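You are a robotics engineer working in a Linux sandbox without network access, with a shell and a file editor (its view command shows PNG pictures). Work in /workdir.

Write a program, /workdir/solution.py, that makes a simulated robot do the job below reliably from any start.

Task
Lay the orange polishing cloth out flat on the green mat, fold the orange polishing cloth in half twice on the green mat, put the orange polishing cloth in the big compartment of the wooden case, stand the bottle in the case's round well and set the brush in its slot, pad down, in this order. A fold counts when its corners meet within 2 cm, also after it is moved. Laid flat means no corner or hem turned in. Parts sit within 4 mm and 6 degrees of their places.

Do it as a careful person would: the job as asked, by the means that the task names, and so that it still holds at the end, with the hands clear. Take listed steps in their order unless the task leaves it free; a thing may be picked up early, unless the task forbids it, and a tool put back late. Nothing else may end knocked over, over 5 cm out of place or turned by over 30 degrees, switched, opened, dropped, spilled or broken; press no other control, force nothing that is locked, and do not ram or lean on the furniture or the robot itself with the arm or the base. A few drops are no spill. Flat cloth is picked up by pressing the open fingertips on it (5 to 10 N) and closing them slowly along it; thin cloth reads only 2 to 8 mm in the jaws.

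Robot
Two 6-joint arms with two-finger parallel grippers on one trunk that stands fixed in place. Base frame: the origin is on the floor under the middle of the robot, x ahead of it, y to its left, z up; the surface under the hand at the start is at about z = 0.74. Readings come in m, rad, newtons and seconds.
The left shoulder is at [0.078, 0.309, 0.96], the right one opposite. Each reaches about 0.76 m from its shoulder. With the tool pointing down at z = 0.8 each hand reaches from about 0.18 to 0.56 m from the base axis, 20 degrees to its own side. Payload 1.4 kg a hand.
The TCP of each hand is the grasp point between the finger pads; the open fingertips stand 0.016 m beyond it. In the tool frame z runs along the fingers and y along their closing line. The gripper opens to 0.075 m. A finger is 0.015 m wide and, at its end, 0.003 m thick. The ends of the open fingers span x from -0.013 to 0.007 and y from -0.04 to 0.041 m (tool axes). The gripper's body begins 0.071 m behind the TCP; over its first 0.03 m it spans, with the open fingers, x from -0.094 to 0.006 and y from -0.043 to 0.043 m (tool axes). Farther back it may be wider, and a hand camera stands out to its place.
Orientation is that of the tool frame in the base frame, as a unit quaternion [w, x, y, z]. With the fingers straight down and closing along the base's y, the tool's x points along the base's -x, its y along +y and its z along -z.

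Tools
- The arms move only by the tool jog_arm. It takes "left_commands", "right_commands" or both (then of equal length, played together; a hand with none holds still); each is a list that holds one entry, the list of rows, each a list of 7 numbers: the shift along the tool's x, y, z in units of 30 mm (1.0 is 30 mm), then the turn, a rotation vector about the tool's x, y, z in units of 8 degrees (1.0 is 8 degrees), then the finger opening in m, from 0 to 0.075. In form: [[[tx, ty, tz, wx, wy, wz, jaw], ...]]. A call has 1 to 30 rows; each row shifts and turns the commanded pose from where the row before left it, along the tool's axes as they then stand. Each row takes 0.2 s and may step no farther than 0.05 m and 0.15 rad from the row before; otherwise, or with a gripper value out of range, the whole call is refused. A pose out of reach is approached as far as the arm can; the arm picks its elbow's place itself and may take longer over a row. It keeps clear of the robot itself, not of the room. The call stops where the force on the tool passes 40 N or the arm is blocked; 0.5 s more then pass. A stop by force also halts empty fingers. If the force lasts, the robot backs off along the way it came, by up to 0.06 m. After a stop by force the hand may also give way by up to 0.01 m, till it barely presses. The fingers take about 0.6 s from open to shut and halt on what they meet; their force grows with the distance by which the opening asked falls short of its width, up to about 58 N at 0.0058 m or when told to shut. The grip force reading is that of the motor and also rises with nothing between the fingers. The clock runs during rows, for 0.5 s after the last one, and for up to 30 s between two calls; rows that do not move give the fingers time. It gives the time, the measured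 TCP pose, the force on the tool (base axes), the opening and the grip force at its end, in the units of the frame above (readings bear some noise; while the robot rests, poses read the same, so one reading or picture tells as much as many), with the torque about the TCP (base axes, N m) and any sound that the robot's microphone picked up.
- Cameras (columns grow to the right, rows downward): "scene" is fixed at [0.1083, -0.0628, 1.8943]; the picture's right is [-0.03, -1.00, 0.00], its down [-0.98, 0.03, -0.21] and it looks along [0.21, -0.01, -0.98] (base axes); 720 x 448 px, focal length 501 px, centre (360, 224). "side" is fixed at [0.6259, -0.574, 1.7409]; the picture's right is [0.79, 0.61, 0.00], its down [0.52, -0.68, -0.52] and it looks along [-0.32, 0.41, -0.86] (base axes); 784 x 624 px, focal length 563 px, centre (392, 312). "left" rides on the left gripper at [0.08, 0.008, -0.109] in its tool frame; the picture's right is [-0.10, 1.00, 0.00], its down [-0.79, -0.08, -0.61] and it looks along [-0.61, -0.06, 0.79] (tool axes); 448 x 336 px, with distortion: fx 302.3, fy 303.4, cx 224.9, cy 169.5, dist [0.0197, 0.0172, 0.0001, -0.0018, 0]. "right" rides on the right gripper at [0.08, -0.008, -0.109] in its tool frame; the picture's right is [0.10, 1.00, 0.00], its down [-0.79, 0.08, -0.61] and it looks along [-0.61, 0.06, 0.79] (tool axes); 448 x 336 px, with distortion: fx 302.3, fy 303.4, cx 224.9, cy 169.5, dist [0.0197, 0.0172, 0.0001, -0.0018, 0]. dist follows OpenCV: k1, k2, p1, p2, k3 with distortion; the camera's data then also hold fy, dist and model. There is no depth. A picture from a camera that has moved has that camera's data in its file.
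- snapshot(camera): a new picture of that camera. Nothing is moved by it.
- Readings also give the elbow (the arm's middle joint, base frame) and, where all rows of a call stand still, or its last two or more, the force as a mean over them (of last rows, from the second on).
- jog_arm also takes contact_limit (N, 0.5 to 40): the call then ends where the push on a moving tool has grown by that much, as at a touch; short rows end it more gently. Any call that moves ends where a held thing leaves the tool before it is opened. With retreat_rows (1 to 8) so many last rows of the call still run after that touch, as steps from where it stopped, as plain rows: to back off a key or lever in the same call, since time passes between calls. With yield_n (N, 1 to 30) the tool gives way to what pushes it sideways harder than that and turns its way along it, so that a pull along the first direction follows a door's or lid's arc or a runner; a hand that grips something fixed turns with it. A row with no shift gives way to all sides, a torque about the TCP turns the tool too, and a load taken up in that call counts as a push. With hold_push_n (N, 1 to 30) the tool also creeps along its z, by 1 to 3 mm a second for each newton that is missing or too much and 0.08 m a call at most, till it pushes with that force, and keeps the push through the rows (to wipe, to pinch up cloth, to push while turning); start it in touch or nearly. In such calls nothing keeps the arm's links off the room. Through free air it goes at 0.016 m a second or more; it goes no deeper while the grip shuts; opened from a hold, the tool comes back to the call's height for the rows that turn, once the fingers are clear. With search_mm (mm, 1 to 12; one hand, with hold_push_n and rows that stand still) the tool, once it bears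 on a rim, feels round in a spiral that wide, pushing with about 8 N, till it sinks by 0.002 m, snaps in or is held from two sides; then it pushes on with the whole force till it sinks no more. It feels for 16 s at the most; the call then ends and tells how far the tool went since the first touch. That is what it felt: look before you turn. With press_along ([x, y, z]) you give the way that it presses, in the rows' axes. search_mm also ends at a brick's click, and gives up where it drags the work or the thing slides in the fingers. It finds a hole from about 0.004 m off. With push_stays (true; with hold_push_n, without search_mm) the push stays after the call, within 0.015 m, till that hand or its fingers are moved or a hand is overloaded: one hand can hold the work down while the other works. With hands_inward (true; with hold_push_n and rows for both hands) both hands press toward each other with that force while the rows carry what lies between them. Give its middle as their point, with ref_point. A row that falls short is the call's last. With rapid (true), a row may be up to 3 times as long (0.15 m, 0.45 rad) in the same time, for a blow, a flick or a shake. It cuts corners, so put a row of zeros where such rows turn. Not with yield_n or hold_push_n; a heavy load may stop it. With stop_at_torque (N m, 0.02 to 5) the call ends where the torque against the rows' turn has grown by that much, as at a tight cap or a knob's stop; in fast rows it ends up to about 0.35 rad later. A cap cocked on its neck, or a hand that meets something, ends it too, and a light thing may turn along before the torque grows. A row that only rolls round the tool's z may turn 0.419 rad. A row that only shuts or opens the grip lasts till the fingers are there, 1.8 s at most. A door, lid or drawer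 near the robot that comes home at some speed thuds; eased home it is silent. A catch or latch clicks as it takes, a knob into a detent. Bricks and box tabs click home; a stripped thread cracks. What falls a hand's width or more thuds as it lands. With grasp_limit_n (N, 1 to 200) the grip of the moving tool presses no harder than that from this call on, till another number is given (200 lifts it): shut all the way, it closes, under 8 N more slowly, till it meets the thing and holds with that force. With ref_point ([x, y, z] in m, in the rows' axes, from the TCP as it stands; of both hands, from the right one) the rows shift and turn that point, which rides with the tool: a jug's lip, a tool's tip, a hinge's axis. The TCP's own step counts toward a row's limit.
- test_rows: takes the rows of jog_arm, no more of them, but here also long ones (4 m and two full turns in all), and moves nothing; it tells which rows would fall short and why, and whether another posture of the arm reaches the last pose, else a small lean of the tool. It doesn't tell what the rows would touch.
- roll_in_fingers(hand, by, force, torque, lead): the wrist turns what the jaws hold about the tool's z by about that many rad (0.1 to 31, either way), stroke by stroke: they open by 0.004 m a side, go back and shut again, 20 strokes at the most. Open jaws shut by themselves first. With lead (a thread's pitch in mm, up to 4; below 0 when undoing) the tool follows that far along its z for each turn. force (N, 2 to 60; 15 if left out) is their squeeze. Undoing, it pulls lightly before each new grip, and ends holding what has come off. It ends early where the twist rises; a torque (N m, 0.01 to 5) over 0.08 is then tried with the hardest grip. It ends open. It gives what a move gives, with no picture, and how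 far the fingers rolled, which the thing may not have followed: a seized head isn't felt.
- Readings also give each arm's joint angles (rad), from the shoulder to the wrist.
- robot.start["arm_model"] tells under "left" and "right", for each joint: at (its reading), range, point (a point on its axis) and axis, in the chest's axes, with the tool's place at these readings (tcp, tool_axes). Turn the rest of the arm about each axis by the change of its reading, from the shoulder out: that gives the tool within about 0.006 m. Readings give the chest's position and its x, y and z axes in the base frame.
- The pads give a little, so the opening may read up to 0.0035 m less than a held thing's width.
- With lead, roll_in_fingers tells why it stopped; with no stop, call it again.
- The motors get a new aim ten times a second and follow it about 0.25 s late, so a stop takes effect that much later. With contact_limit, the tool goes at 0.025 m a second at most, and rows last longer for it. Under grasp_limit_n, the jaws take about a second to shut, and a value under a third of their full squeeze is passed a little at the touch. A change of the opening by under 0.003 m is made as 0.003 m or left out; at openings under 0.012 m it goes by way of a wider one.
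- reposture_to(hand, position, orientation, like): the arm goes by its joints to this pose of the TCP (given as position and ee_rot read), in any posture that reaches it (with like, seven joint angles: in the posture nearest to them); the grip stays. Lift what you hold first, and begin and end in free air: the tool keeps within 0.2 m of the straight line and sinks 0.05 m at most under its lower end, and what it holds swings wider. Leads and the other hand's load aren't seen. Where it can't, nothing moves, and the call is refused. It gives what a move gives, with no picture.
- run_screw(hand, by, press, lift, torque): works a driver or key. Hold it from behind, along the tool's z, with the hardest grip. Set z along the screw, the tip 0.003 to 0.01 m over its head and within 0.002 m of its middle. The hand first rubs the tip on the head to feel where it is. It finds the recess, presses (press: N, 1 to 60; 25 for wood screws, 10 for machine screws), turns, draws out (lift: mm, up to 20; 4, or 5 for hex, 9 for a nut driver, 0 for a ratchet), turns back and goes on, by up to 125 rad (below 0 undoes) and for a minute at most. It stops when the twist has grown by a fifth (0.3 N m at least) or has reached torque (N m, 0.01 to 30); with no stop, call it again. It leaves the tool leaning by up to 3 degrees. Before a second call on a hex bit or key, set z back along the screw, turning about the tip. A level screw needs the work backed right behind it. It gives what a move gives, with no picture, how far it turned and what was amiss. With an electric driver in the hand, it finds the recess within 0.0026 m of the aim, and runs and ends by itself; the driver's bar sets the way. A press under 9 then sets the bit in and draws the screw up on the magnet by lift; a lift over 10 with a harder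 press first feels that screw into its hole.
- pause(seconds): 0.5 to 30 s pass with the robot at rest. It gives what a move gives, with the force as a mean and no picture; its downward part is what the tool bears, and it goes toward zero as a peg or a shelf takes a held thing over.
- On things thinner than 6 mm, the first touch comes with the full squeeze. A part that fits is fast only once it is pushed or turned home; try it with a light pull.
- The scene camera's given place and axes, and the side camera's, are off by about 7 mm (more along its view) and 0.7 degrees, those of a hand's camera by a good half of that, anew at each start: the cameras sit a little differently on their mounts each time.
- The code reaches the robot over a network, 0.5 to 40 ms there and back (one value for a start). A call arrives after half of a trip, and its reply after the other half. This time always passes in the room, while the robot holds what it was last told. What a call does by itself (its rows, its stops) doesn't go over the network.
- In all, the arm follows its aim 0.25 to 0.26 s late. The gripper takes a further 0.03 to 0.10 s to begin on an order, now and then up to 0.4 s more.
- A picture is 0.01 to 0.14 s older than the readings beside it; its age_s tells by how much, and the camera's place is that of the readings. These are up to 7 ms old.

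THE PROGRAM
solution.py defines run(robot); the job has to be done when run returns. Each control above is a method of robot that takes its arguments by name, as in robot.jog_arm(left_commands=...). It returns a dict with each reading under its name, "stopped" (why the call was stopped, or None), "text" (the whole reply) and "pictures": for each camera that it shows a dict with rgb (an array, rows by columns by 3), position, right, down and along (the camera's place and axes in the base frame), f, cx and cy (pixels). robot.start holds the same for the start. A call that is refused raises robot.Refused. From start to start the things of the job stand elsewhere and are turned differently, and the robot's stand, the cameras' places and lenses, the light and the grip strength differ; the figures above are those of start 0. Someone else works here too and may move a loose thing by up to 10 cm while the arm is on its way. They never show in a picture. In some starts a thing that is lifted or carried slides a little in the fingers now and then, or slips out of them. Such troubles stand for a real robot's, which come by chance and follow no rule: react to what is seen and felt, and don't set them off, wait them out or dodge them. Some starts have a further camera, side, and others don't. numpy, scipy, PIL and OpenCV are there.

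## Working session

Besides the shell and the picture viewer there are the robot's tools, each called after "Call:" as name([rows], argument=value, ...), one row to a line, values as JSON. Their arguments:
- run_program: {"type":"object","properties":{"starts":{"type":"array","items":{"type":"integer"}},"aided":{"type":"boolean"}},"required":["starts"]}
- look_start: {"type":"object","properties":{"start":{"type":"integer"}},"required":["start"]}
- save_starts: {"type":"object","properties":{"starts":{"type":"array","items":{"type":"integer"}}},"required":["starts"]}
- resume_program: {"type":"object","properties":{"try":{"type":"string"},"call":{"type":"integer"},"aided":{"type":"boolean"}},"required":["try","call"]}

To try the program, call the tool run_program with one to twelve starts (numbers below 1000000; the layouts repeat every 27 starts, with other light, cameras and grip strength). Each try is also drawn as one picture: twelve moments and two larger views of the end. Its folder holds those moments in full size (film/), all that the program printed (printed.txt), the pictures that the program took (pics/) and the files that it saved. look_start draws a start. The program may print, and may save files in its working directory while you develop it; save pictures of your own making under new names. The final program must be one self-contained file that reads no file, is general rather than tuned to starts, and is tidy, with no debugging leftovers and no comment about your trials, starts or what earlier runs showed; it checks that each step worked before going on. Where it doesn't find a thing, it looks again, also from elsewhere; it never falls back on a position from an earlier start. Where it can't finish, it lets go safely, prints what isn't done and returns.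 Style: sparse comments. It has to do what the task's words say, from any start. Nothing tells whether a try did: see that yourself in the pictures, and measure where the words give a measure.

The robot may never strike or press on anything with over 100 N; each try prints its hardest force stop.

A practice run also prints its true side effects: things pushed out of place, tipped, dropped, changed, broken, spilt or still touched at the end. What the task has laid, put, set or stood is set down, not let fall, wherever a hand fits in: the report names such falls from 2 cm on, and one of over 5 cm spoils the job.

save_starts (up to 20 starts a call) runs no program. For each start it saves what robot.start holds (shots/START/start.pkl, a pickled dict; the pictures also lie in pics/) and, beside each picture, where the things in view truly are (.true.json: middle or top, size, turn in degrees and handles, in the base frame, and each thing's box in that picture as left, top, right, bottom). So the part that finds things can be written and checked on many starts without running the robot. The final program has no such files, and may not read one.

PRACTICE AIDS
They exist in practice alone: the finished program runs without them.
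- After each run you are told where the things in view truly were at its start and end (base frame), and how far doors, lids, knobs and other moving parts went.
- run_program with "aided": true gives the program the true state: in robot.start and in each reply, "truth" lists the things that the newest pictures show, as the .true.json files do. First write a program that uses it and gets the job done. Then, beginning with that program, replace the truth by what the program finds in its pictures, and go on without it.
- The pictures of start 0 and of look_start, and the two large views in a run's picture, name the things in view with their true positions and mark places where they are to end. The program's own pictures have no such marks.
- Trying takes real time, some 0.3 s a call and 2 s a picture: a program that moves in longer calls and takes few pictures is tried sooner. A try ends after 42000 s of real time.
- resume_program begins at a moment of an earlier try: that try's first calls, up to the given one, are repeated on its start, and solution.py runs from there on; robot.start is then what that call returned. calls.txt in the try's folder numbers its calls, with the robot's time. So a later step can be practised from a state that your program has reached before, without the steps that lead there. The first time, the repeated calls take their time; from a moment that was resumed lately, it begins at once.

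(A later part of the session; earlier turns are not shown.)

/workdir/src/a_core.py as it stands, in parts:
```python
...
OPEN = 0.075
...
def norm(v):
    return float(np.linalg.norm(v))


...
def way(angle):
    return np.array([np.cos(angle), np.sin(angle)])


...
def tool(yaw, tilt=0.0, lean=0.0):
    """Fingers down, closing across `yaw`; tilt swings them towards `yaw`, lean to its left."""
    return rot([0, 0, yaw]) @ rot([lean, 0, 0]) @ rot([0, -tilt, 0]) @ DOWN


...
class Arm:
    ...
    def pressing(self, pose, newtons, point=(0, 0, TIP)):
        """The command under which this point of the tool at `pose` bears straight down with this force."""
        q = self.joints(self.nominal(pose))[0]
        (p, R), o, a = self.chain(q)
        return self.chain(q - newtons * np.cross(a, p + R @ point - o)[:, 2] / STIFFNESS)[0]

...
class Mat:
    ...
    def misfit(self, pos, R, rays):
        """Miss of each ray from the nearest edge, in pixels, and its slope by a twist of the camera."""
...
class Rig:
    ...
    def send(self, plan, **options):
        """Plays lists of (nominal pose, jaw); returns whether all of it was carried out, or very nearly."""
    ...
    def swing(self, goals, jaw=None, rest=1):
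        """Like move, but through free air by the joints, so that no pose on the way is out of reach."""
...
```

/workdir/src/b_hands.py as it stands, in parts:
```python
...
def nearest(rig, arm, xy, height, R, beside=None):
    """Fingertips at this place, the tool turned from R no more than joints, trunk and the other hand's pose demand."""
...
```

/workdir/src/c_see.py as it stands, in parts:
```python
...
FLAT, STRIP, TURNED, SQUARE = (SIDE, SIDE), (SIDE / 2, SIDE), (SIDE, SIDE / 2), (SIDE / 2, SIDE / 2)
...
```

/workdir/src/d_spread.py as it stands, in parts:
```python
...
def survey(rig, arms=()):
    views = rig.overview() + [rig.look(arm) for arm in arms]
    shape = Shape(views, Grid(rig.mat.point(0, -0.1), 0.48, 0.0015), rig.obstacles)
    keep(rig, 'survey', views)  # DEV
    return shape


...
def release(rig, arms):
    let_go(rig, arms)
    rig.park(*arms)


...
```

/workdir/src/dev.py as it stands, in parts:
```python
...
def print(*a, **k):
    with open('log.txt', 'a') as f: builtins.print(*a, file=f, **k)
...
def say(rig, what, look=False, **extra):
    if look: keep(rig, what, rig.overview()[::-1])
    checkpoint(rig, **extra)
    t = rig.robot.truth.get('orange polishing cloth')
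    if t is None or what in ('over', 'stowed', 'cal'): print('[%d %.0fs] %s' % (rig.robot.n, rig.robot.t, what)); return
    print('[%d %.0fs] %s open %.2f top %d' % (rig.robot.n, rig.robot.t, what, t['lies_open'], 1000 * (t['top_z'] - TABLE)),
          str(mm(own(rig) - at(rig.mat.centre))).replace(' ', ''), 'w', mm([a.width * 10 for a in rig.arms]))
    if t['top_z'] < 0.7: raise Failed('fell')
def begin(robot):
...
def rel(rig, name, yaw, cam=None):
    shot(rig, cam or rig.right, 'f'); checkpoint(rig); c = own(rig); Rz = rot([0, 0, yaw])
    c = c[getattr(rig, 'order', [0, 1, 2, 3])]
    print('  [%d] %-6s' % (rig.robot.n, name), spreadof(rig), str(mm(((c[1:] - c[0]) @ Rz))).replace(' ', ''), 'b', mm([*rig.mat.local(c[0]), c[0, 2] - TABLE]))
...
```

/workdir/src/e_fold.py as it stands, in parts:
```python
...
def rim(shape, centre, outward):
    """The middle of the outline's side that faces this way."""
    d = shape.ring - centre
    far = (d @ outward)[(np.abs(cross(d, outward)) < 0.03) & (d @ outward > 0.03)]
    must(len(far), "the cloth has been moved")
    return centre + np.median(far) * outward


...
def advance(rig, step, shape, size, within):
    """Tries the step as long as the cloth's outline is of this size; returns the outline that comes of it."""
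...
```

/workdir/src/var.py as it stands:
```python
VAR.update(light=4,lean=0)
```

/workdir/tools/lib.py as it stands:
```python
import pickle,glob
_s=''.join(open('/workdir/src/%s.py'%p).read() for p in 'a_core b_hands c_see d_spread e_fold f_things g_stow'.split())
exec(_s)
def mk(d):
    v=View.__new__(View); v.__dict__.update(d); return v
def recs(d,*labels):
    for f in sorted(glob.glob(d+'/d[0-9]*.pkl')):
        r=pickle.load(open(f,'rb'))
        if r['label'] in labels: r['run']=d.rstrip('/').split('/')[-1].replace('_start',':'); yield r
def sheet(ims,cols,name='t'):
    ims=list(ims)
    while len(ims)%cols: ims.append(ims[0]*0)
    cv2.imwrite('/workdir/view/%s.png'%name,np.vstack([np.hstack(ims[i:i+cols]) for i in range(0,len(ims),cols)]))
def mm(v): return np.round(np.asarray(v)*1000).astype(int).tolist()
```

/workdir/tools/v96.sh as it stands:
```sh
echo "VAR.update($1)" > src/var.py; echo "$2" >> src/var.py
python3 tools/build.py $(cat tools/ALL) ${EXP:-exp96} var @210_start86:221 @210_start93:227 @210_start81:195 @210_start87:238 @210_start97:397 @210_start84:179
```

```bash
cd /workdir; for d in runs/235_* runs/236_*; do echo $d; grep 'CYC\|EXC\|!' $d/log.txt; done; cat src/d_spread.py
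```

```text
runs/235_start86
CYC [0, 75, 46] 16 pre [130, 125, 126, 124] [-2, 2] post [106, 92, 97, 96] [-3, 2] w [25, 27]
CYC [0, 75, 46] 16 pre [132, 122, 131, 126] [-2, 4] post [105, 91, 96, 95] [-5, 1] w [25, 27]
   ! stopped 260 row 10 (right hand): the held thing left the tool; the commanded pose is now th ['pinch', 'bear', 'send'] [0.8, -0.6, 0.0] [0.5, 0.9, -0.2] [0.4739, 0.0453, 0.7619] [0.4362, -0.0376, 0.7682]
CYC [-5, 75, 46] 16 pre [127, 119, 134, 131] [-2, 2] post [110, 96, 93, 94] [-5, -1] w [24, 27]
   ! stopped 278 row 11 (right hand): the held thing left the tool; the commanded pose is now th ['pinch', 'bear', 'send'] [0.8, -0.8, 0.1] [-1.0, -0.8, 0.7] [0.4775, 0.0369, 0.762] [0.4403, -0.0482, 0.767]
CYC [5, 75, 46] 16 pre [132, 132, 119, 119] [4, -1] post [111, 112, 89, 94] [4, -3] w [90, 41]
   ! stopped 296 row 9 (right hand): the held thing left the tool; the commanded pose is now the ['pinch', 'bear', 'send'] [0.6, 0.2, -0.1] [0.5, 0.0, -0.1] [0.4743, 0.0324, 0.7622] [0.4405, -0.0505, 0.7684]
CYC [0, 60, 46] 16 pre [123, 125, 126, 129] [5, -4] post [110, 111, 94, 101] [4, -7] w [34, 109]
CYC [0, 75, 15] 16 pre [119, 128, 123, 130] [11, -9] post [97, 101, 86, 94] [8, -7] w [24, 25]
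runs/236_start93
CYC [0, 75, 46] 16 pre [129, 122, 122, 124] [-5, 7] post [110, 97, 90, 93] [-6, 2] w [24, 25]
CYC [0, 75, 46] 16 pre [134, 120, 127, 120] [-7, 7] post [110, 94, 90, 86] [-8, 1] w [24, 27]
CYC [-5, 75, 46] 16 pre [128, 115, 133, 124] [-7, 4] post [95, 80, 104, 92] [-8, 4] w [24, 30]
   ! stopped 282 row 2 (right hand): the held thing left the tool; the commanded pose is now the ['pinch', 'bear', 'send'] [0.5, -0.6, 0.2] [-0.2, 0.1, 0.6] [0.4538, 0.0558, 0.7615] [0.4376, -0.0388, 0.7577]
CYC [5, 75, 46] 16 pre [134, 121, 124, 112] [-8, 6] post [113, 98, 89, 90] [-8, -2] w [22, 29]
   ! stopped 300 row 3 (left hand): the held thing left the tool; the commanded pose is now the  ['pinch', 'bear', 'send'] [1.0, 0.9, 0.2] [0.6, -0.4, -0.2] [0.442, 0.0543, 0.7616] [0.4288, -0.0424, 0.7578]
   ! stopped 301 row 1 (left hand): the held thing left the tool; the commanded pose is now the  ['pinch', 'bear', 'send'] [-2.2, 1.8, 1.1] [0.0, -0.1, -0.5] [0.4406, 0.0527, 0.7611] [0.4298, -0.0423, 0.7579]
   ! stopped 302 row 1 (left hand): the held thing left the tool; the commanded pose is now the  ['pinch', 'bear', 'send'] [-0.3, -1.0, 0.0] [0.0, -0.8, -1.0] [0.4444, 0.0531, 0.7621] [0.4302, -0.0424, 0.7581]
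   ! stopped 303 row 1 (left hand): the held thing left the tool; the commanded pose is now the  ['pinch', 'bear', 'send'] [-0.2, 0.0, -0.2] [0.0, 0.0, -0.5] [0.4417, 0.0545, 0.7611] [0.4285, -0.0443, 0.7563]
CYC [0, 60, 46] 16 pre [131, 123, 128, 124] [-5, 1] post [112, 99, 107, 107] [-8, -2] w [25, 30]
CYC [0, 75, 15] 16 pre [132, 120, 132, 125] [-8, 4] post [115, 100, 93, 93] [-7, 0] w [19, 24]


# ---------------------------------------------------------------- spreading the cloth

HEM = 0.008
ONE_LAYER = 0.0025


def survey(rig, arms=()):
    views = rig.overview() + [rig.look(arm) for arm in arms]
    shape = Shape(views, Grid(rig.mat.point(0, -0.1), 0.48, 0.0015), rig.obstacles)
    keep(rig, 'survey', views)  # DEV
    return shape


def search(rig):
    """Looks for the cloth with the fixed cameras, then with each hand; None if the left hand has fetched it."""
    spots = ((rig.right, (0, -0.3)), (rig.right, (-0.15, -0.1)), (rig.right, (0.15, -0.4)), (rig.left, (-0.15, 0.1)),
             (rig.left, (0.15, 0.2)), (rig.left, (0, 0.5)))
    shape = survey(rig)
    if shape.area < 0.003 and fetch(rig):
        return None
    for arm, spot in spots:
        if shape.area > 0.001:
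            return shape
        xy = rig.mat.point(*spot)
        shape = Shape([inspect(rig, arm, at(xy), 0.25)], Grid(xy, 0.3, 0.0015), rig.obstacles)
        rig.park()
    raise Failed("the cloth is not to be seen")


def lane(rig):
    """Where across the mat both arms work best."""
    return np.clip(-rig.mat.centre[1], -0.035, 0.035)


def remote(rig):
    """From 0 to 1: how much the mat strains the left arm's reach."""
    return np.interp(norm(rig.mat.centre - rig.left.base), (0.58, 0.62), (0, 1))


def inside(xy, inward, closing, gap):
    """The spot nearest to a corner at which both open fingertips stand on the cloth."""
    sides = [way(heading(inward) + turn) for turn in (-np.pi / 4, np.pi / 4)]
    return xy + sum(u * (HEM + 0.003 * abs(cross(u, closing)) + gap / 2 * abs(u @ closing)) for u in sides)


def closer(rig, arm, xy, inward, within=0.015):
    """The corner near `xy` as the hand's camera shows it, or None if there is no cloth there."""
    view = rig.look(arm)
    close = Shape([view], Grid(xy, 0.09, 0.0007), rig.obstacles)
    keep(rig, 'close', [view], xy=xy, corner=True)  # DEV
    if close.area < 0.001 or np.linalg.norm(close.ring - xy, axis=1).min() > 0.04:
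        return None
    for c in close.corners:
        if norm(c.xy - xy) < within and c.known > 0.5 and c.blunt < 0.01:
            return c.xy, c.inward
    return close.ring[np.argmin(np.linalg.norm(close.ring - xy, axis=1))], inward


def take(rig, corners, gap=GAP, slack=0.7, single=False):
    """Each arm pinches its corner (xy, inward, turn), the ridge being turned from the corner's middle line."""
    depth = dict.fromkeys(corners, 0.0)

    def places(arms):
        found = {}
        for arm in arms:
            xy, inward, turn = corners[arm]
            xy, ridge = xy + depth[arm] * inward, heading(inward) + turn
            spot = inside(xy, inward, way(ridge + np.pi / 2), gap)
            R = pinch_tool(rig, arm, spot, ridge, slack, 0.3 * (len(corners) - 1))
            R = pinch_tool(rig, arm, spot, ridge, 1.5, 0.3) if R is None else R
            if R is None:
                print('   no tool', arm.side, mm(xy - rig.mat.centre))  # DEV
                return None
            found[arm] = inside(xy, inward, R[:2, 1], gap), R
            arm.body = wrap(heading(inward) - facing(R))
        return found

    corners = dict(corners)
    for attempt in range(3):
        arms = [arm for arm in corners if not arm.holding]
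        plan = places(arms)
        if plan is None or not hover(rig, {arm: ((xy + corners[arm][0]) / 2, R) for arm, (xy, R) in plan.items()}, gap):
            return False
        for arm in arms:
            seen = closer(rig, arm, *corners[arm][:2])
            if seen is None:
                print('   not there')  # DEV
                return False
            corners[arm] = (*seen, corners[arm][2])
        plan = places(arms)
        if plan is None:
            return False
        if pinch(rig, plan, gap) is None:
            return False
        for arm in arms: d = np.linalg.norm(_data[-1]['own'][:, :2] - corners[arm][0], axis=1); print('   take', arm.side, mm(corners[arm][0] - rig.mat.centre), 'c%d miss %d' % (d.argmin(), 1000 * d.min()), 'body %.1f tilt %.2f gap %d' % (arm.body, np.arccos(-plan[arm][1][2, 2]), gap * 1000), 'w %d' % (arm.width * 1e4))  # DEV
        again = [arm for arm in arms if not arm.holding or single and attempt < 2 and arm.width > ONE_LAYER]
        if not again:
            return True
        gap = min(gap + 0.01 * any(not arm.holding for arm in again), 0.06)
        for arm in again:
            depth[arm] += 0.02 * bool(arm.holding)
        let_go(rig, again, gap)
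    return False


def release(rig, arms):
    let_go(rig, arms)
    rig.park(*arms)


def put_down(rig):
    """Lowers whatever cloth the hands hold to the mat before they let go."""
    arms = [arm for arm in rig.arms if arm.holding]
    if arms:
        middle = np.mean([tip(arm)[:2] for arm in arms], 0)
        shift = rig.mat.point(*np.clip(rig.mat.local(middle), (-0.08, -0.3), (0.1, 0.08))) - middle
        carry(rig, {arm: [[*(tip(arm)[:2] + shift), height, facing(arm.aim[1])] for height in (tip(arm)[2], 0.015)]
                    for arm in arms})
    release(rig, rig.arms)


def trail(rig, arm, length):
    """Lets the cloth hang from one hand and draws it out on the table, its tail towards the other arm."""
    mat, s = rig.mat, arm.sign
    start = mat.point(-0.09, -0.12 * s + (s < 0) * 0.03)
    start[1] = np.clip(start[1], -0.18, 0.06)
    along = unit([np.interp(mat.centre[0], (0.5, 0.575), (0.42, 0.42 if s > 0 else 0.1)), 0.9 * s])
    yaw = heading(-along) - arm.body
    carry(rig, {arm: [[*(tip(arm)[:2] + start) / 2, 0.28, yaw], [*start, 0.35, yaw]]}, rest=1)
    shake(rig, [arm], (0, 0, -0.08))
    carry(rig, {arm: [[*(start + along * 0.12), length - 0.04, yaw],
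                      [*(start + along * (length + 0.07)), 0.035 + 0.015 * s, yaw]]}, speed=0.15, least=0.45, skew=0.6)


def sweep(rig, span, path, inward, **options):
    """Takes both hands abreast through waypoints (x on the mat, height)."""
    paths = {arm: [[*rig.mat.point(x, lane(rig) + arm.sign * span / 2), height, -arm.sign * inward - arm.body]
                   for x, height in path] for arm in rig.arms}

    def room(leaning):
        return min(apart({arm: reach(rig, arm, w[:2], w[2], w[3], *leaning) for arm, w in zip(paths, stop)})
                   for stop in zip(*paths.values()))

    leanings = (0.4, 0), (0.45, 0.4), (0.5, 0.8), (0.7, 0.4), (0.8, 0.8)
    least, skew = next((leaning for leaning in leanings if room(leaning) > 0.025), None) or max(leanings, key=room)
    carry(rig, paths, least=least, skew=skew, **options)


def between(rig):
    return norm((tip(rig.left) - tip(rig.right))[:2])


def shake(rig, arms, jerk):
    rig.send({arm: [((arm.command[0] + k * np.array(jerk), arm.command[1]), 0) for k in (1, 0, 1, 0, 1, 0, 0, 0)]
              for arm in arms}, rapid=True)


def hang(rig, longest, x, inward):
    """Lifts the cloth and parts the hands till it is taut between them; returns their span."""
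    span = min(between(rig), longest)
    sweep(rig, span, [(0.0, 0.22)], inward, rest=1)
    while span < longest + 0.02 and span - between(rig) < 0.02:
        span += 0.02
        sweep(rig, span, [(0.0, 0.22)], inward, rest=1)
    span = min(between(rig) - 0.006, longest)
    sweep(rig, span, [(x, 0.24)], inward, rest=1)
    shake(rig, rig.arms, (-0.09 * np.sign(x), 0, 0))
    say(rig, '  hang %.3f of %.3f' % (between(rig), span))  # DEV
    return span


def lay_away(rig, inward):
    """Draws the cloth down on the mat away from the robot, which brings its lowest corners to the front."""
    span = hang(rig, 0.3, -0.14, inward)
    sweep(rig, span, [(-0.05, 0.165), (min(0.085, 0.59 - rig.mat.centre[0]), 0.015)], inward, speed=0.15)


def lay_flat(rig, inward):
    """Draws the cloth towards the robot till its near hem hangs over the table's edge, where it falls open."""
    span = hang(rig, 0.238, 0.12, inward)
    sweep(rig, span, [(0.02, 0.165), (-0.08, 0.08)], inward, speed=0.15)
    sweep(rig, span, [(-0.12, 0.05), (rig.edge, 0.04), (rig.edge - 0.01, 0.015)], inward, speed=0.15)
    shape = survey(rig, rig.arms)
    lying = np.where(shape.mask, rig.mat.local(shape.grid.xy)[..., 0] - rig.edge, 0).max(0)
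    say(rig, '  lying %d' % (1e3 * np.median(lying[lying > 0]) if lying.any() else 0))  # DEV
    if (lying > 0.65 * SIDE).sum() <= (lying > 0).sum() / 2:
        sweep(rig, span, [(-0.1, 0.14), (0.11, 0.24), (0.05, 0.165), (-0.09, 0.015)], inward)
    release(rig, rig.arms)


def draw_up(rig, shape):
    """Drags the cloth by its far corners from the table's edge to the middle of the mat."""
    corners = shape.box()[0]
    half = np.array([SIDE, min(norm(corners[1, 1] - corners[1, -1]) + 0.012, SIDE)]) / 2
    with suppress(Setback):
        drag_corners(rig, corners, half, (1, 1), (1, -1))
    release(rig, rig.arms)
    return survey(rig)


def corner_goal(rig, half, key):
    centre = -0.007 - 0.009 * remote(rig), lane(rig)
    return rig.mat.point(*(centre + half * np.array(key)))


def drag_corners(rig, corners, half, *keys):
    yaw = heading(corners[1, 1] - corners[1, -1] + corners[-1, 1] - corners[-1, -1]) - np.pi / 2
    stroke(rig, {arm: (corners[key] - 0.02 * way(yaw + heading(key)), corner_goal(rig, half, key) - 0.02 * unit(key))
                 for arm, key in zip(rig.arms, keys)})


def first_hold(rig, shape, tried):
    for c, arm in product(shape.corners, (rig.right, rig.left)):
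        fresh = all(norm(c.xy - xy) > 0.015 for xy in tried)
        if fresh and c.known > 0.5 and pinch_tool(rig, arm, c.xy + 0.03 * c.inward, heading(c.inward)) is not None:
            tried.append(c.xy)
            return take(rig, {arm: (c.xy, c.inward, 0)}, 0.042)
    tried.clear()
    return False


def take_top(rig, arms, xy, floor=0.0):
    """Pinches the cloth away from its rim, where the upper layer comes up alone."""
    for arm in arms:
        pose = reach(rig, arm, xy, floor, arm.bearing(xy), 0.1)
        if arm.margin(pose) > 0.05 and pose[1][2, 2] < -0.7:
            arm.body = 0.0
            rig.swing({arm: reach(rig, arm, xy, 0.09, arm.bearing(xy), np.arccos(-pose[1][2, 2]))}, jaw=0.04)
            return pinch(rig, {arm: (xy, pose[1])}, 0.04, 5.0, floor + 0.003, 0.02)
    return False


def take_tail(rig, holder):
    """The free hand takes the corner that is farthest from the other one's hold."""
    length = 0.27
    for _ in range(3):
        trail(rig, holder, length)
        shape, grip = survey(rig), tip(holder)[:2]
        must(shape.area > 0.001, "the cloth is hidden")
        far = np.linalg.norm(shape.ring - grip, axis=1)
        say(rig, 'trail %s far %.3f' % (holder.side, far.max()))  # DEV
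        if far.max() < 0.17:
            break
        tails = [(c.xy, c.inward) for c in shape.corners if norm(c.xy - grip) > far.max() - 0.03]
        xy, inward = tails[0] if tails else (shape.ring[np.argmax(far)], shape.inward[np.argmax(far)])
        if take(rig, {rig.other(holder): (xy, inward, 0)}, 0.04):
            return True
        release(rig, [rig.other(holder)])
        length = np.clip(far.max() - 0.015, 0.19, 0.3)
    return False


def open_out(rig, holder):
    """The holder changes over to a corner next to the other hand's; the cloth is then laid down by these two."""
    lay_away(rig, np.pi / 2)
    holder, free = rig.other(holder), holder
    let_go(rig, [free])
    peer(rig, free, rig.mat.point(0, lane(rig)))
    shape, grip = survey(rig, [free]), tip(holder)[:2]
    say(rig, 'folded')  # DEV
    print('   corners', [(mm(c.xy - rig.mat.centre), mm(norm(c.xy - grip)), round(float(c.cost), 1), round(float(max(u @ unit(grip - c.xy) for u in c.sides)), 2), 'T' if np.linalg.norm(own(rig)[:, :2] - c.xy, axis=1).min() < 0.01 else '') for c in shape.corners[:3]])  # DEV
    c = next((c for c in shape.corners if 0.14 < norm(c.xy - grip) < 0.26 and c.xy[0] < grip[0] - 0.07), None)
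    if c and take(rig, {free: (c.xy, c.inward, np.pi / 4 * np.sign(cross(c.inward, grip - c.xy)))}, single=True):
        lay_flat(rig, np.pi / 4)


def peer(rig, arm, xy):
    """Turns the hand's camera on this place from the arm's own side, clear of the other hand."""
    for tilt in (0.0, 0.15, 0.3, 0.45):
        R = tool(arm.bearing(xy) - 0.5 * arm.sign, tilt)
        pose = at(xy) - R @ (arm.lens + 0.33 * unit([-0.6, 0, 0.8])), R
        if arm.margin(pose) > 0.05 and clear(rig, pose) and apart({arm: pose, rig.other(arm): rig.other(arm).aim}) > 0.04:
            return rig.swing({arm: pose})
    return rig.park(arm)


def stretch(rig, shape):
    """Drags the corners, two opposite ones at a time, to where those of the flat cloth belong. Wrinkles that would
    skew the folds make one diagonal short; that one is pulled farther."""
    short, extra, last, misfits = 1 if shape.skew() > 0 else -1, 0.0025, None, []
    for _ in range(5):
        _, yaw, misfit = shape.misfit(FLAT)
        misfits.append(misfit)
        skew = short * shape.skew()
        say(rig, '  stretch misfit %d skew %d' % (1000 * shape.misfit(FLAT, 0.004)[2], 1000 * skew))  # DEV
        stuck = len(misfits) > 2 and misfits[-1] > max(0.6 * misfits[-3], 0.007 + rig.curl)
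        if stuck or last and is_flat(rig, shape) and -0.009 < skew < 0.001:
            break
        extra += 0.004 * (skew > 0.001)
        last = short if skew > 0.001 or last != short and skew > -0.009 else -short
        last = last if abs(yaw - rig.mat.yaw) < 0.25 else -int(np.sign(yaw))
        drag_corners(rig, shape.box()[0], SIDE / 2 + extra * (last == short), (-last, 1), (last, -1))
        shape = survey(rig)
        must(shape.area > 0.5 * SIDE ** 2, "the cloth has been rumpled")
    return shape


def is_flat(rig, shape):
    centre, yaw, misfit = shape.misfit(FLAT, rig.curl)
    return (misfit < 0.0065 and abs(yaw - rig.mat.yaw) < 0.12 and abs(rig.mat.local(centre)[1] - lane(rig)) < 0.02
            and (np.abs(rig.mat.local(shape.ring)) < MAT_HALF).all() and shape.chamfer(FLAT) < 0.007 + rig.curl)


def slide_near(rig, shape):
    """Brings the cloth's far corners within reach."""
    corners, inner = shape.box()[0], shape.grid.xy[shape.depth() > 0.018]
    back = rot([0, 0, np.pi / 2 - heading(corners[1, 1] - corners[1, -1])])[:2, :2]
    strokes = {}
    for arm in rig.arms:
        spots = inner[workable(rig, arm, inner)]
        must(len(spots), "the cloth is out of reach")
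        xy = spots[np.argmin(np.linalg.norm(spots - 0.4 * corners[-1, arm.sign] - 0.6 * corners[1, arm.sign], axis=1))]
        x, y = back @ (xy - (corners[1, 1] + corners[1, -1]) / 2)
        strokes[arm] = xy, rig.mat.point(max(0.03 + x, rig.edge + 0.015), np.clip(lane(rig) / 2 + y, -0.2, 0.14))
    stroke(rig, strokes)
    shape = survey(rig)
    must(shape.area > 0.001, "the cloth is hidden")
    return shape


def relay(rig, shape, again):
    """Takes a half spread cloth by the hem that shows best and lays it anew. Large flaps fall open as it hangs;
    small ones that are tucked under come on top when it is turned over."""
    frame = cv2.boxPoints(cv2.minAreaRect(shape.ring.astype(np.float32)))
    lacks = {key: np.linalg.norm(frame - xy, axis=1).min() for key, xy in shape.box()[0].items()}
    end = -1 if max(lacks[1, 1], lacks[1, -1]) > max(0.04, lacks[-1, 1], lacks[-1, -1]) else 1
    say(rig, 'relay %d' % (end > 0))  # DEV
    corners = (slide_near(rig, shape) if end > 0 else shape).box()[0]
    ahead = heading(corners[end, 1] - corners[end, -1]) + end * np.pi / 2
    turns = {arm: end * arm.sign * np.pi / 4 for arm in rig.arms}
    must(take(rig, {arm: (corners[end, arm.sign], way(ahead + turn), turn) for arm, turn in turns.items()}, slack=0.6),
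         "the hands did not get hold of the corners")
    if again and end < 0:
        lay_away(rig, np.pi / 4)
        release(rig, rig.arms)
    else:
        lay_flat(rig, np.pi / 2 + end * np.pi / 4)


def workable(rig, arm, xy):
    """Where the fingertips may bear on the table."""
    x, y = rig.mat.local(xy).T
    beside_case = y < np.interp(x, (0.07, 0.11), (0.145, 0.19))
    past_trunk = (xy[:, 0] > 0.33) | (arm.sign * xy[:, 1] > 0.03)
    in_reach = np.linalg.norm(xy - arm.base, axis=1) < 0.66
    return (x > rig.edge + 0.015) & (y > -0.3) & beside_case & past_trunk & in_reach


def wipe(rig, shape, through, course):
    """One hand draws the cloth back to the middle of the mat by its rim and pins it there. The other wipes away
    from it, which unrolls the flaps that lie on top."""
    arm, pin = rig.arms if np.sin(course) > 0.2 * np.cos(course) else rig.arms[::-1]
    along = way(course)
    line = through + np.arange(-0.45, 0.3, 0.001)[:, None] * along
    depth = shape.grid.value(shape.depth(), line)
    free = {hand: np.nonzero(workable(rig, hand, line))[0] for hand in rig.arms}
    spots = free[pin][depth[free[pin]] > 0.014]
    must(len(spots) and len(free[arm]), "the cloth is out of reach")
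    flap = int(np.clip(1000 * (0.38 - np.ptp(shape.ring @ along)), 30, 130))
    end = np.nonzero(depth > 0)[0][-1] + flap
    back = max(1000 * (line[spots[0]] - rig.mat.point(-0.02, 0)) @ along + 120, end - max(flap - 50, 0) - free[arm][-1])
    back = int(np.clip(back, 0, spots[0] - free[pin][0]))
    held, end = spots[0] - back, end - back
    start = max(held + 25, end - 2 * flap - 20)

    def pair(places, heights, aside=0.0):
        poses = {}
        for hand in (arm, pin, arm):
            xy = line[int(np.clip(places[hand is arm], *free[hand][[0, -1]]))] + [0, aside * hand.sign]
            poses[hand] = nearest(rig, hand, xy, heights[hand is arm], tool(0, 0.15, -0.55 * hand.sign),
                                  poses.get(rig.other(hand)))
        if apart(poses) > 0.015:
            return poses
        must(places[1] - places[0] < 80, "there is no room for both hands")
        return pair((places[0], places[1] + 15), heights, aside)

    def go(*stages):
        must(rig.move({hand: [stage[hand] for stage in stages] for hand in rig.arms}, speed=0.12))

    first = spots[0], max(spots[0] + 25, start)
    steps = [(pair((i, max(i + 25, start)), (0.001, 0.04)), (4, 0)) for i in np.r_[[spots[0]] * 2, spots[0]:held:-14]]
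    steps += [(pair((held, start), (0.001, height)), (7, 0)) for height in (0.04, 0.02, 0.006)]
    steps += [(pair((held, i), (0.001, 0.001)), (7, 1.5)) for i in np.r_[start, start:end:20, end, end]]
    must(rig.swing(pair(first, (0.08, 0.08), 0.04), jaw=0))
    go(pair(first, (0.035, 0.05)), pair(first, (0.008, 0.04)))
    must(rig.send({hand: [(hand.pressing(poses[hand], push[hand is arm]), 0) for poses, push in steps]
                   for hand in rig.arms}))
    go(*(pair((held, end), (height, height)) for height in (0.015, 0.06)))


def creases(shape):
    """The straight stretches of the outline that are not hems, as (middle, outward course), the likeliest first."""
    found, yaw = [], np.radians(cv2.minAreaRect(shape.ring.astype(np.float32))[2])
    for course in np.radians(np.arange(0, 360, 3)):
        far = shape.ring @ way(course)
        brink = shape.ring[far > far.max() - 0.004]
        side = cross(way(course), brink)
        ends = brink[[side.argmin(), side.argmax()]]
        squared = any(c.cost < 5 and np.linalg.norm(ends - c.xy, axis=1).min() < 0.02 for c in shape.corners)
        aligned = shape.area > 0.75 * SIDE ** 2 and abs(wrap(course - yaw, np.pi / 2)) < 0.3
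        weight = 0 if np.ptp(far) > 0.235 and (squared or aligned) else 0.3 if squared else 1
        found.append((np.ptp(side), weight, ends.mean(0), course))
    longest = ndi.maximum_filter1d([f[0] for f in found], 13, mode="wrap")
    found = [f for f, most in zip(found, longest) if f[0] == most > 0.022 and f[1]]
    return [f[2:] for f in sorted(found, key=lambda f: -f[0] * f[1])]


def smooth(rig, shape):
    """Wipes across each crease of the outline till none of them opens any farther, and stretches the cloth if it is open."""
    vain, stretched = [], False
    for _ in range(14):
        astray = shape.centre - rig.mat.point(-0.02, 0)
        targets = [(shape.centre, heading(astray))] * (norm(astray) > 0.08)
        targets += [t for t in creases(shape) if all(abs(wrap(t[1] - course)) > 0.5 for course in vain)]
        if not targets:
            if stretched or shape.area < 0.83 * SIDE ** 2 or shape.box()[1] > 0.022:
                break
            shape, stretched = stretch(rig, shape), True
            if is_flat(rig, shape):
                break
            continue
        try:
            wipe(rig, shape, *targets[0])
        except Setback as s:
            print('   wipe setback', s)  # DEV
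            if norm(astray) > 0.08:
                break
        finally:
            back_off(rig, rig.arms)
            rig.park()
        area, shape, stretched = shape.area, survey(rig), False
        must(shape.area > 0.001, "the cloth is hidden")
        say(rig, 'wiped %d%s %.2f' % (np.degrees(targets[0][1]), 'c' * (norm(astray) > 0.08), shape.area / SIDE ** 2))  # DEV
        gain = (shape.area - area) / SIDE ** 2
        vain = [] if gain > 0.12 else vain + [targets[0][1]] * bool(gain < 0.035)
    return shape


def spread(rig, layered):
    """Works the cloth open till it lies flat. Flaps that are tucked under come on top as it is turned over."""
    tried, relays, trails = [], 0, 0
    for _ in range(60):
        try:
            holder = next((arm for arm in rig.arms if arm.holding), None)
            if holder and trails < 3:
                release(rig, [rig.other(holder)])
                relays, trails = 0, trails + 1
                layered = not take_tail(rig, holder)
                if not layered:
                    open_out(rig, holder)
            put_down(rig)
            trails, shape = 0, search(rig)
            if shape is None:
                continue
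            local = rig.mat.local(shape.ring)
            if local[:, 0].min() < rig.edge + 0.008 and np.abs(local[:, 1]).max() < 0.25:
                say(rig, 'over1')  # DEV
                shape = draw_up(rig, shape)
                must(shape.area > 0.001, "the cloth is hidden")
            say(rig, 'free area %.2f stray %d' % (shape.area / SIDE ** 2, 1000 * shape.box()[1]))  # DEV
            if shape.area > 0.6 * layered * SIDE ** 2 and norm(shape.centre - rig.mat.centre) < 0.17:
                shape = smooth(rig, shape)
            if is_flat(rig, shape):
                return shape
            if shape.misfit(FLAT, 0.02)[2] < 0.009:
                rig.curl = min(rig.curl + 0.003, 0.012)
            if shape.area > 0.53 * SIDE ** 2 and relays < 4:
                relays += 1
                relay(rig, shape, relays % 2 == 0)
            elif not (layered and take_top(rig, rig.arms[::-1], shape.deepest())):
                release(rig, rig.arms)
                layered = not first_hold(rig, survey(rig) if layered else shape, tried)
        except Setback as setback:
            print("Trying again:", setback)
    raise Failed("the cloth would not lie flat")
```

```bash
cd /workdir && cat > tools/f7.py <<'EOF'
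import sys,re,glob,json
import numpy as np
for pat in sys.argv[1:]:
  for d in sorted(glob.glob('/workdir/runs/'+pat)):
    row=None; sk=None; tent={}
    for l in open(d+'/log.txt'):
        m=re.match(r'.*flat open .*? (\[\[.*\]\]) w',l)
        if m:
            c=np.array(json.loads(m.group(1)))[:,:2].astype(float); c-=c.mean(0); c=c[[int(np.argmax(c@k)) for k in ((1,1),(-1,1),(-1,-1),(1,-1))]]
            sk=(np.linalg.norm(c[0]-c[2])-np.linalg.norm(c[1]-c[3]))/2**.5; sides=[int(np.linalg.norm(c[i]-c[i-1])) for i in range(4)]
        m=re.match(r'.*tent (\w) \[(\d+), (\d+)\] true \[(-?\d+), (-?\d+)\] \[(-?\d+), (-?\d+)\]',l)
        if m: g=list(map(int,m.groups()[1:])); tent[m.group(1)]=g[4]-g[5]
        m=re.match(r'.*\] (hang1|laid1|free1|turned|free2) +(\d+)\S+ (\[\[.*\]\]) b',l)
        if m:
            c=np.array([[0,0,0]]+json.loads(m.group(3))); k=m.group(1)
            if k=='hang1': row='%s skew %3d tent %3d %3d'%(d[-6:],sk,tent['l'],tent['r'])
            if row is None: continue
            if k=='free2': print(row,'=>',m.group(2)); row=None; continue
            a,b=c[1]-c[0],c[2]-c[3]
            if k=='turned': a,b=(a[1],-a[0]),(b[1],-b[0])
            row+=' | %s x%3d%3d y%3d%3d'%(k[:4],a[0],b[0],a[1],b[1])
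EOF
python3 tools/f7.py '210_*'
```

```text
tart81 skew  -1 tent   6   2 | hang x-10-16 y  6  9 | free x -2 -4 y  5  5 | turn x -3 -2 y  2  6 => 17
tart81 skew  -2 tent  -4  -2 | hang x-12-15 y -4 10 | free x -2 -1 y -1  4 | turn x -5  6 y -6  4 => 22
tart83 skew   6 tent   1   1 | hang x-31 -5 y -2  4 | free x -3 -6 y  6  1 | turn x -3 -1 y  3  1 => 41
tart84 skew  -7 tent  12   5 | hang x-31-20 y  7  5 | free x  0 -6 y  7  9 | turn x -2  1 y  4  7 => 21
tart84 skew  -2 tent   2  11 | hang x-23-37 y -3 19 | free x  5 -1 y -2 12 | turn x  4  8 y -4 10 | turn x  5  8 y -5 11 => 23
tart85 skew   0 tent  12   9 | hang x  0-17 y  8  2 | free x -5 -5 y  2  1 | turn x -5 -3 y  0  2 => 21
tart86 skew   5 tent  -4  -4 | hang x -2  1 y -3 -5 | free x -2 -1 y -2 -3 | turn x -3  1 y -4 -3 => 39
tart86 skew   3 tent  -4  -5 | hang x -3 -2 y -1  0 | free x -3 -4 y -2  0 | turn x -6  0 y -5  0 => 31
tart87 skew   2 tent  -3   1 | hang x-14-12 y  3  1 | free x -1 -5 y  1  4 | turn x -1 -1 y -1  3 => 7
tart87 skew   2 tent  -3  -9 | hang x -2 -9 y  3 -3 | free x  0 -2 y  0  1 | turn x  0  0 y  0  1 => 19
tart89 skew  -1 tent   8   7 | hang x-32 -1 y 21  4 | free x -1 -4 y -2  4 | turn x -2  3 y -5  1 => 22
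tart89 skew  -1 tent   3   5 | hang x -4 -9 y  1  2 | free x -4 -4 y  1  3 | turn x -5  0 y  1  0 => 10
tart90 skew   4 tent   1   4 | hang x-42 -2 y  5  6 | free x  5 -5 y  2  3 | turn x  3  0 y -4  3 => 14
tart93 skew  -2 tent   4   2 | hang x -9-18 y -1  1 | free x -5  1 y -1 -3 | turn x -6  7 y -7  1 => 33
tart95 skew   3 tent  -6  -6 | hang x-22-26 y -2 -6 | free x -7  2 y -7 -5 | turn x -9  2 y -5 -6 | turn x -7  5 y -7 -5 => 26
tart97 skew  -8 tent   6   4 | hang x -6-36 y  2  5 | free x  0 -8 y  5  8 | turn x -2 -1 y  4  7 => 42
```

```bash
cd /workdir && grep -ho 'turn_strip .* top [0-9]*' runs/210_*/log.txt | awk '{print $NF}' | tr '\n' ' '; echo; G=1 python3 tools/fp.py f,tent 4 1600 210_start93:200:245 && echo ok
```

```text
14 15 31 31 31 31 16 12 14 12 8 10 21 11 14 12 18 14 14 14 
ok
```

View /workdir/view/t.png

```text
read_image /workdir/view/t.png failed: ret.returncode=1, ret.stderr=b'convert: the picture is 6400x3600 pixels; each side may be at most 4096\n'
```

```bash
cd /workdir && G=1 python3 tools/fp.py f,tent 4 400 210_start93:200:245 && echo ok
```

```text
ok
```

View /workdir/view/t.png

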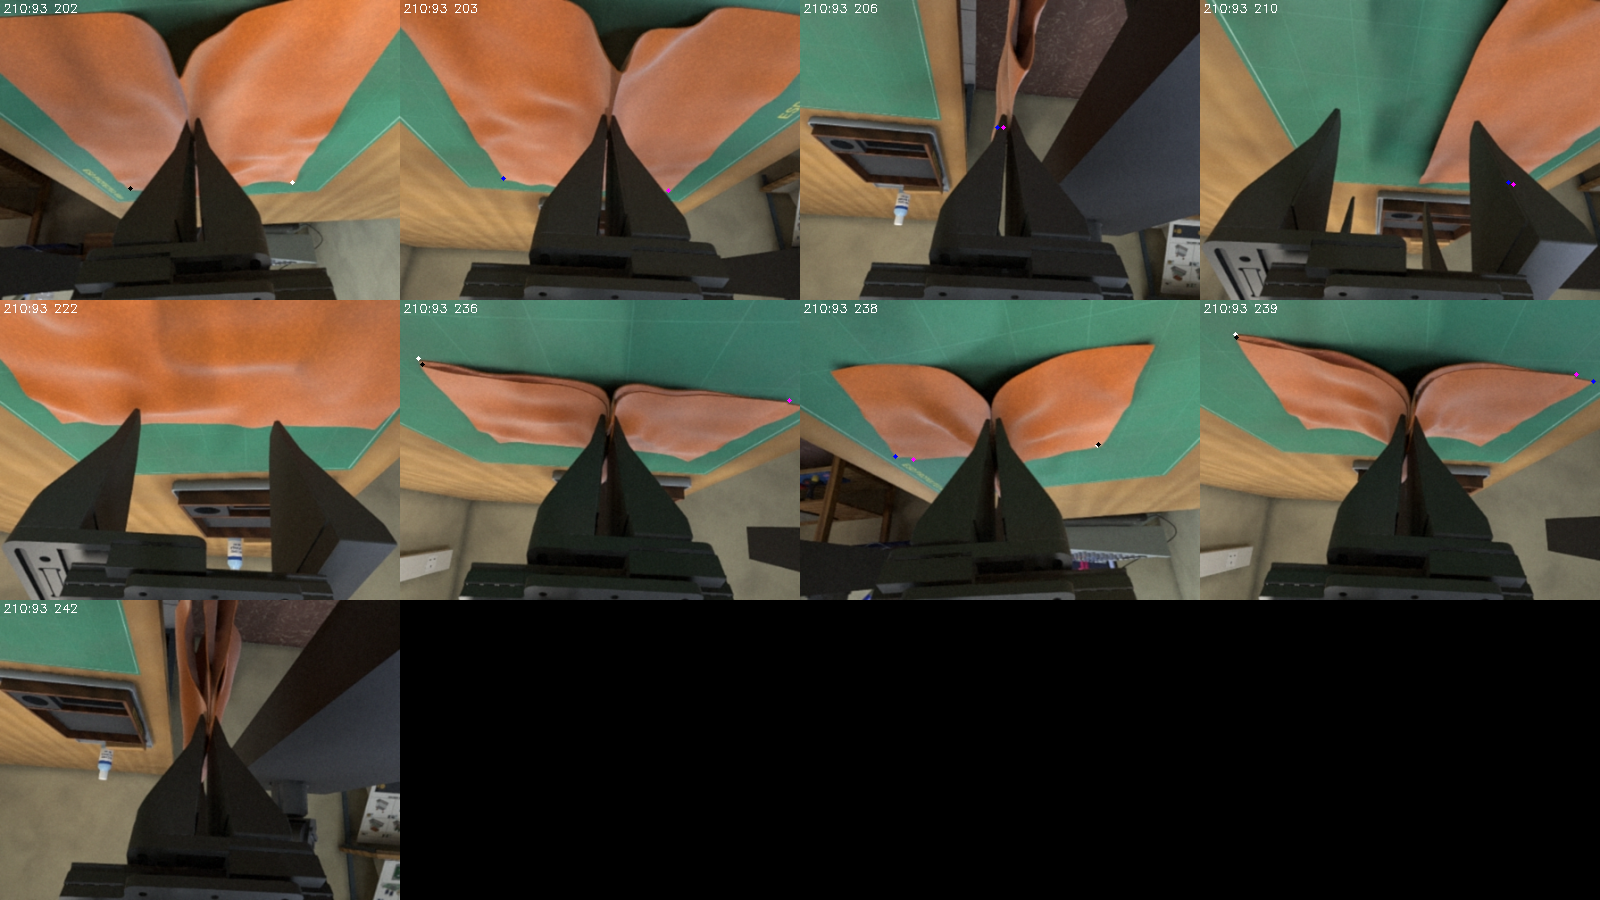

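```bash
cd /workdir && cat > src/exp101.py <<'EOF'
def stamp(rig, shape, inset, push):
    arm = rig.left
    centre, yaw, _ = shape.misfit(TURNED); across, fwd = way(yaw + np.pi / 2), way(yaw)
    spots = [rim(shape, centre + t * fwd, across) - inset * across for t in (-0.037, 0.037, -0.075, 0.075)]
    R = tool(yaw - np.pi / 2, 0.3)
    P = lambda xy, h: nearest(rig, arm, xy, h, R)
    rig.swing({arm: P(spots[0], 0.06)}, jaw=OPEN)
    steps = []
    for xy in spots:
        steps += [(arm.pressing(P(xy, h), f), OPEN) for h, f in ((0.03, 0), (0.03, 0), (0.015, 0), (0.004, 0), (0, push / 2), (0, push), (0, push), (0, 0), (0.015, 0), (0.03, 0))]
    rig.send({arm: steps})
    rel(rig, 'stamped', yaw, arm)
    release(rig, rig.arms)
def main(robot):
    global LIMIT
    LIMIT = 9999
    rig = begin(robot)
    shape = survey(rig); rel(rig, 'before', shape.misfit(TURNED)[1]); say(rig, 'b')
    stamp(rig, shape, 0.008, 12)
    shape = survey(rig); say(rig, 'a')
    shape = advance(rig, fold_twice, shape, TURNED, 0.03)
EOF
EXP=exp101 sh tools/v96.sh "light=4,lean=0"
```

```text
(no output)
```

Call:
resume_program(try="210_start93", call=227, aided=true)

```text
start 93: the program ran to its end; ended at 421 s after 41 calls; force stops 0; side effects: none; picture: runs/237_start93/film.png
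truly, at the start (base frame, m): orange polishing cloth middle [0.416, -0.271, 0.757], its own corners [[0.419, -0.165, 0.741], [0.416, -0.246, 0.741], [0.467, -0.361, 0.741], [0.456, -0.253, 0.741]], 25% lying open; green mat top [0.475, -0.005, 0.74], turned -90.0 degrees; big compartment of the wooden case top [0.435, 0.348, 0.75], turned -90.0 degrees; cleaner bottle middle [0.471, 0.583, 0.789], turned -25.0 degrees; record brush middle [0.399, 0.482, 0.76], turned -81.0 degrees; cleaning job tray middle [0.435, 0.36, 0.747], turned -90.0 degrees; wooden case middle [0.435, 0.318, 0.758], turned -90.0 degrees
truly, at the end (base frame, m): orange polishing cloth middle [0.412, -0.002, 0.744], its own corners [[0.335, -0.055, 0.741], [0.359, -0.062, 0.742], [0.362, -0.062, 0.741], [0.348, -0.061, 0.744]], 27% lying open; green mat top [0.475, -0.005, 0.74], turned -90.0 degrees; big compartment of the wooden case top [0.435, 0.348, 0.75], turned -90.0 degrees; cleaner bottle middle [0.471, 0.583, 0.789], turned -25.0 degrees; record brush middle [0.399, 0.482, 0.76], turned -81.0 degrees; cleaning job tray middle [0.435, 0.36, 0.747], turned -90.0 degrees; wooden case middle [0.435, 0.318, 0.758], turned -90.0 degrees; channel one fader middle [0.435, -0.647, 0.789], slid to 0.0 (shut 0.0, open 0.07); channel two fader middle [0.431, -0.678, 0.789], slid to 0.008 (shut 0.0, open 0.07); channel three fader middle [0.416, -0.704, 0.789], slid to 0.004 (shut 0.0, open 0.07); channel four fader middle [0.401, -0.731, 0.789], slid to 0.0 (shut 0.0, open 0.07); channel five fader middle [0.397, -0.762, 0.789], slid to 0.008 (shut 0.0, open 0.07); channel six fader middle [0.382, -0.788, 0.789], slid to 0.004 (shut 0.0, open 0.07)
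truly, parts that move: channel one fader slides from 0 (shut) to 70 (open) mm: 0 at the start, 0 to 0 on the way, 0 at the end; channel two fader slides from 0 (shut) to 70 (open) mm: 8 at the start, 8 to 8 on the way, 8 at the end; channel three fader slides from 0 (shut) to 70 (open) mm: 4 at the start, 4 to 4 on the way, 4 at the end; channel four fader slides from 0 (shut) to 70 (open) mm: 0 at the start, 0 to 0 on the way, 0 at the end; channel five fader slides from 0 (shut) to 70 (open) mm: 8 at the start, 8 to 8 on the way, 8 at the end; channel six fader slides from 0 (shut) to 70 (open) mm: 4 at the start, 4 to 4 on the way, 4 at the end
```

Call:
resume_program(try="210_start86", call=221, aided=true)

```text
start 86: the program ran to its end; ended at 429 s after 45 calls; force stops 0; side effects: none; picture: runs/238_start86/film.png
truly, at the start (base frame, m): orange polishing cloth middle [0.467, -0.252, 0.757], its own corners [[0.46, -0.149, 0.741], [0.478, -0.227, 0.741], [0.525, -0.346, 0.741], [0.504, -0.221, 0.75]], 23% lying open; green mat top [0.475, 0.045, 0.74], turned -90.0 degrees; big compartment of the wooden case top [0.435, 0.398, 0.75], turned -90.0 degrees; cleaner bottle middle [0.495, 0.646, 0.789], turned -20.0 degrees; record brush middle [0.399, 0.532, 0.76], turned -81.0 degrees; cleaning job tray middle [0.435, 0.41, 0.747], turned -90.0 degrees; wooden case middle [0.435, 0.368, 0.758], turned -90.0 degrees
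truly, at the end (base frame, m): orange polishing cloth middle [0.411, -0.008, 0.743], its own corners [[0.337, -0.079, 0.742], [0.376, -0.075, 0.741], [0.385, -0.08, 0.741], [0.375, -0.083, 0.741]], 30% lying open; green mat top [0.475, 0.045, 0.74], turned -90.0 degrees; big compartment of the wooden case top [0.435, 0.398, 0.75], turned -90.0 degrees; cleaner bottle middle [0.495, 0.646, 0.789], turned -20.0 degrees; record brush middle [0.399, 0.532, 0.76], turned -81.0 degrees; cleaning job tray middle [0.435, 0.41, 0.747], turned -90.0 degrees; wooden case middle [0.435, 0.368, 0.758], turned -90.0 degrees; channel one fader middle [0.435, -0.597, 0.789], slid to 0.0 (shut 0.0, open 0.07); channel two fader middle [0.431, -0.628, 0.789], slid to 0.008 (shut 0.0, open 0.07); channel three fader middle [0.416, -0.655, 0.789], slid to 0.004 (shut 0.0, open 0.07); channel four fader middle [0.401, -0.681, 0.789], slid to 0.0 (shut 0.0, open 0.07); channel five fader middle [0.397, -0.712, 0.789], slid to 0.008 (shut 0.0, open 0.07); channel six fader middle [0.382, -0.738, 0.789], slid to 0.004 (shut 0.0, open 0.07); effect fader middle [0.367, -0.764, 0.789], slid to 0.0 (shut 0.0, open 0.07); group fader middle [0.354, -0.796, 0.789], slid to 0.0 (shut 0.0, open 0.07); mixer effect mute button middle [0.385, -0.79, 0.787], slid to -0.0 (shut 0.0, open 0.002)
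truly, parts that move: channel one fader slides from 0 (shut) to 70 (open) mm: 0 at the start, 0 to 0 on the way, 0 at the end; channel two fader slides from 0 (shut) to 70 (open) mm: 8 at the start, 8 to 8 on the way, 8 at the end; channel three fader slides from 0 (shut) to 70 (open) mm: 4 at the start, 4 to 4 on the way, 4 at the end; channel four fader slides from 0 (shut) to 70 (open) mm: 0 at the start, 0 to 0 on the way, 0 at the end; channel five fader slides from 0 (shut) to 70 (open) mm: 8 at the start, 8 to 8 on the way, 8 at the end; channel six fader slides from 0 (shut) to 70 (open) mm: 4 at the start, 4 to 4 on the way, 4 at the end; effect fader slides from 0 (shut) to 70 (open) mm: 0 at the start, 0 to 0 on the way, 0 at the end; group fader slides from 0 (shut) to 70 (open) mm: 0 at the start, 0 to 0 on the way, 0 at the end
```

```bash
cd /workdir; for d in runs/237_* runs/238_*; do echo $d; grep -v 'jog\|tent' $d/log.txt | cut -c1-150; done
```

```text
runs/237_start93
  [233] before 254/254 [[8,-5,1],[252,3,1],[254,-4,0]] b [-156, -33, 1]
[233 362s] b open 0.51 top 14 [[-156,-33,1],[95,-70,1],[94,-63,2],[-149,-39,2]] w [248, 250]
  [237] stamped 254/254 [[7,-5,1],[253,2,1],[254,-4,0]] b [-156, -33, 1]
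[242 384s] a open 0.51 top 14 [[-156,-33,1],[95,-70,1],[95,-64,2],[-150,-39,2]] w [250, 250]
  [250] shut2 g7516 e19 tilt 0 [130,123,-123,-124] [-18,-26,33,33] [6,4,0,4] w 2425
[254 402s] pinched open 0.38 top 56 [[-133,-27,1],[59,-63,1],[58,-61,2],[-120,-37,2]] w [24, 25]
  [257] hang2  49/49 [[-13,-8,22],[36,-11,20],[18,-11,19]] b [-252, -41, 27]
  [259] laid2  26/26 [[14,-7,3],[25,-6,0],[22,-6,1]] b [-139, -50, 1]
  [262] free2  28/28 [[13,-6,3],[27,-7,0],[24,-7,1]] b [-140, -50, 1]
[268 421s] fold_twice [98, 130, 128, 5] open 0.27 top 19 [[-140,-50,1],[-116,-57,2],[-113,-57,1],[-127,-56,4]] w [250, 249]
runs/238_start86
  [227] before 257/257 [[5,-2,1],[257,1,0],[254,-1,0]] b [-163, -64, 2]
[227 362s] b open 0.51 top 8 [[-163,-64,2],[79,-141,2],[82,-140,2],[-159,-67,3]] w [246, 249]
  [231] stamped 257/257 [[4,-1,1],[257,1,0],[254,-1,0]] b [-163, -64, 2]
[236 384s] a open 0.52 top 8 [[-163,-64,2],[79,-141,2],[82,-140,2],[-159,-66,3]] w [251, 249]
   ! stopped 242 row 9 (right hand): the held thing left the tool; the commanded pose is now the ['pinch', 'bear', 'send'] [1.3, -1.1, 0.0] [0.1, 0.2,
   ! stopped 243 row 6 (right hand): the held thing left the tool; the commanded pose is now the ['pinch', 'bear', 'send'] [0.6, -1.2, 0.9] [0.7, 0.0,
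  [246] shut2 g7516 e19 tilt 0 [130,125,-127,-124] [-2,-29,37,34] [3,-10,-2,-1] w 3827
[250 409s] pinched open 0.41 top 52 [[-158,-63,5],[40,-132,1],[40,-131,2],[-132,-85,1]] w [38, 27]
  [253] hang2  38/49 [[15,-11,39],[33,-5,36],[38,6,30]] b [-264, -95, 12]
  [255] laid2  48/48 [[39,-10,0],[47,-8,0],[40,-3,0]] b [-163, -99, 1]
  [258] free2  48/48 [[38,-4,-1],[48,-1,-1],[39,4,-1]] b [-138, -124, 2]
[266 429s] fold_twice [98, 127, 112, 14] open 0.30 top 18 [[-138,-124,2],[-99,-120,1],[-90,-125,1],[-100,-128,1]] w [249, 246]
```

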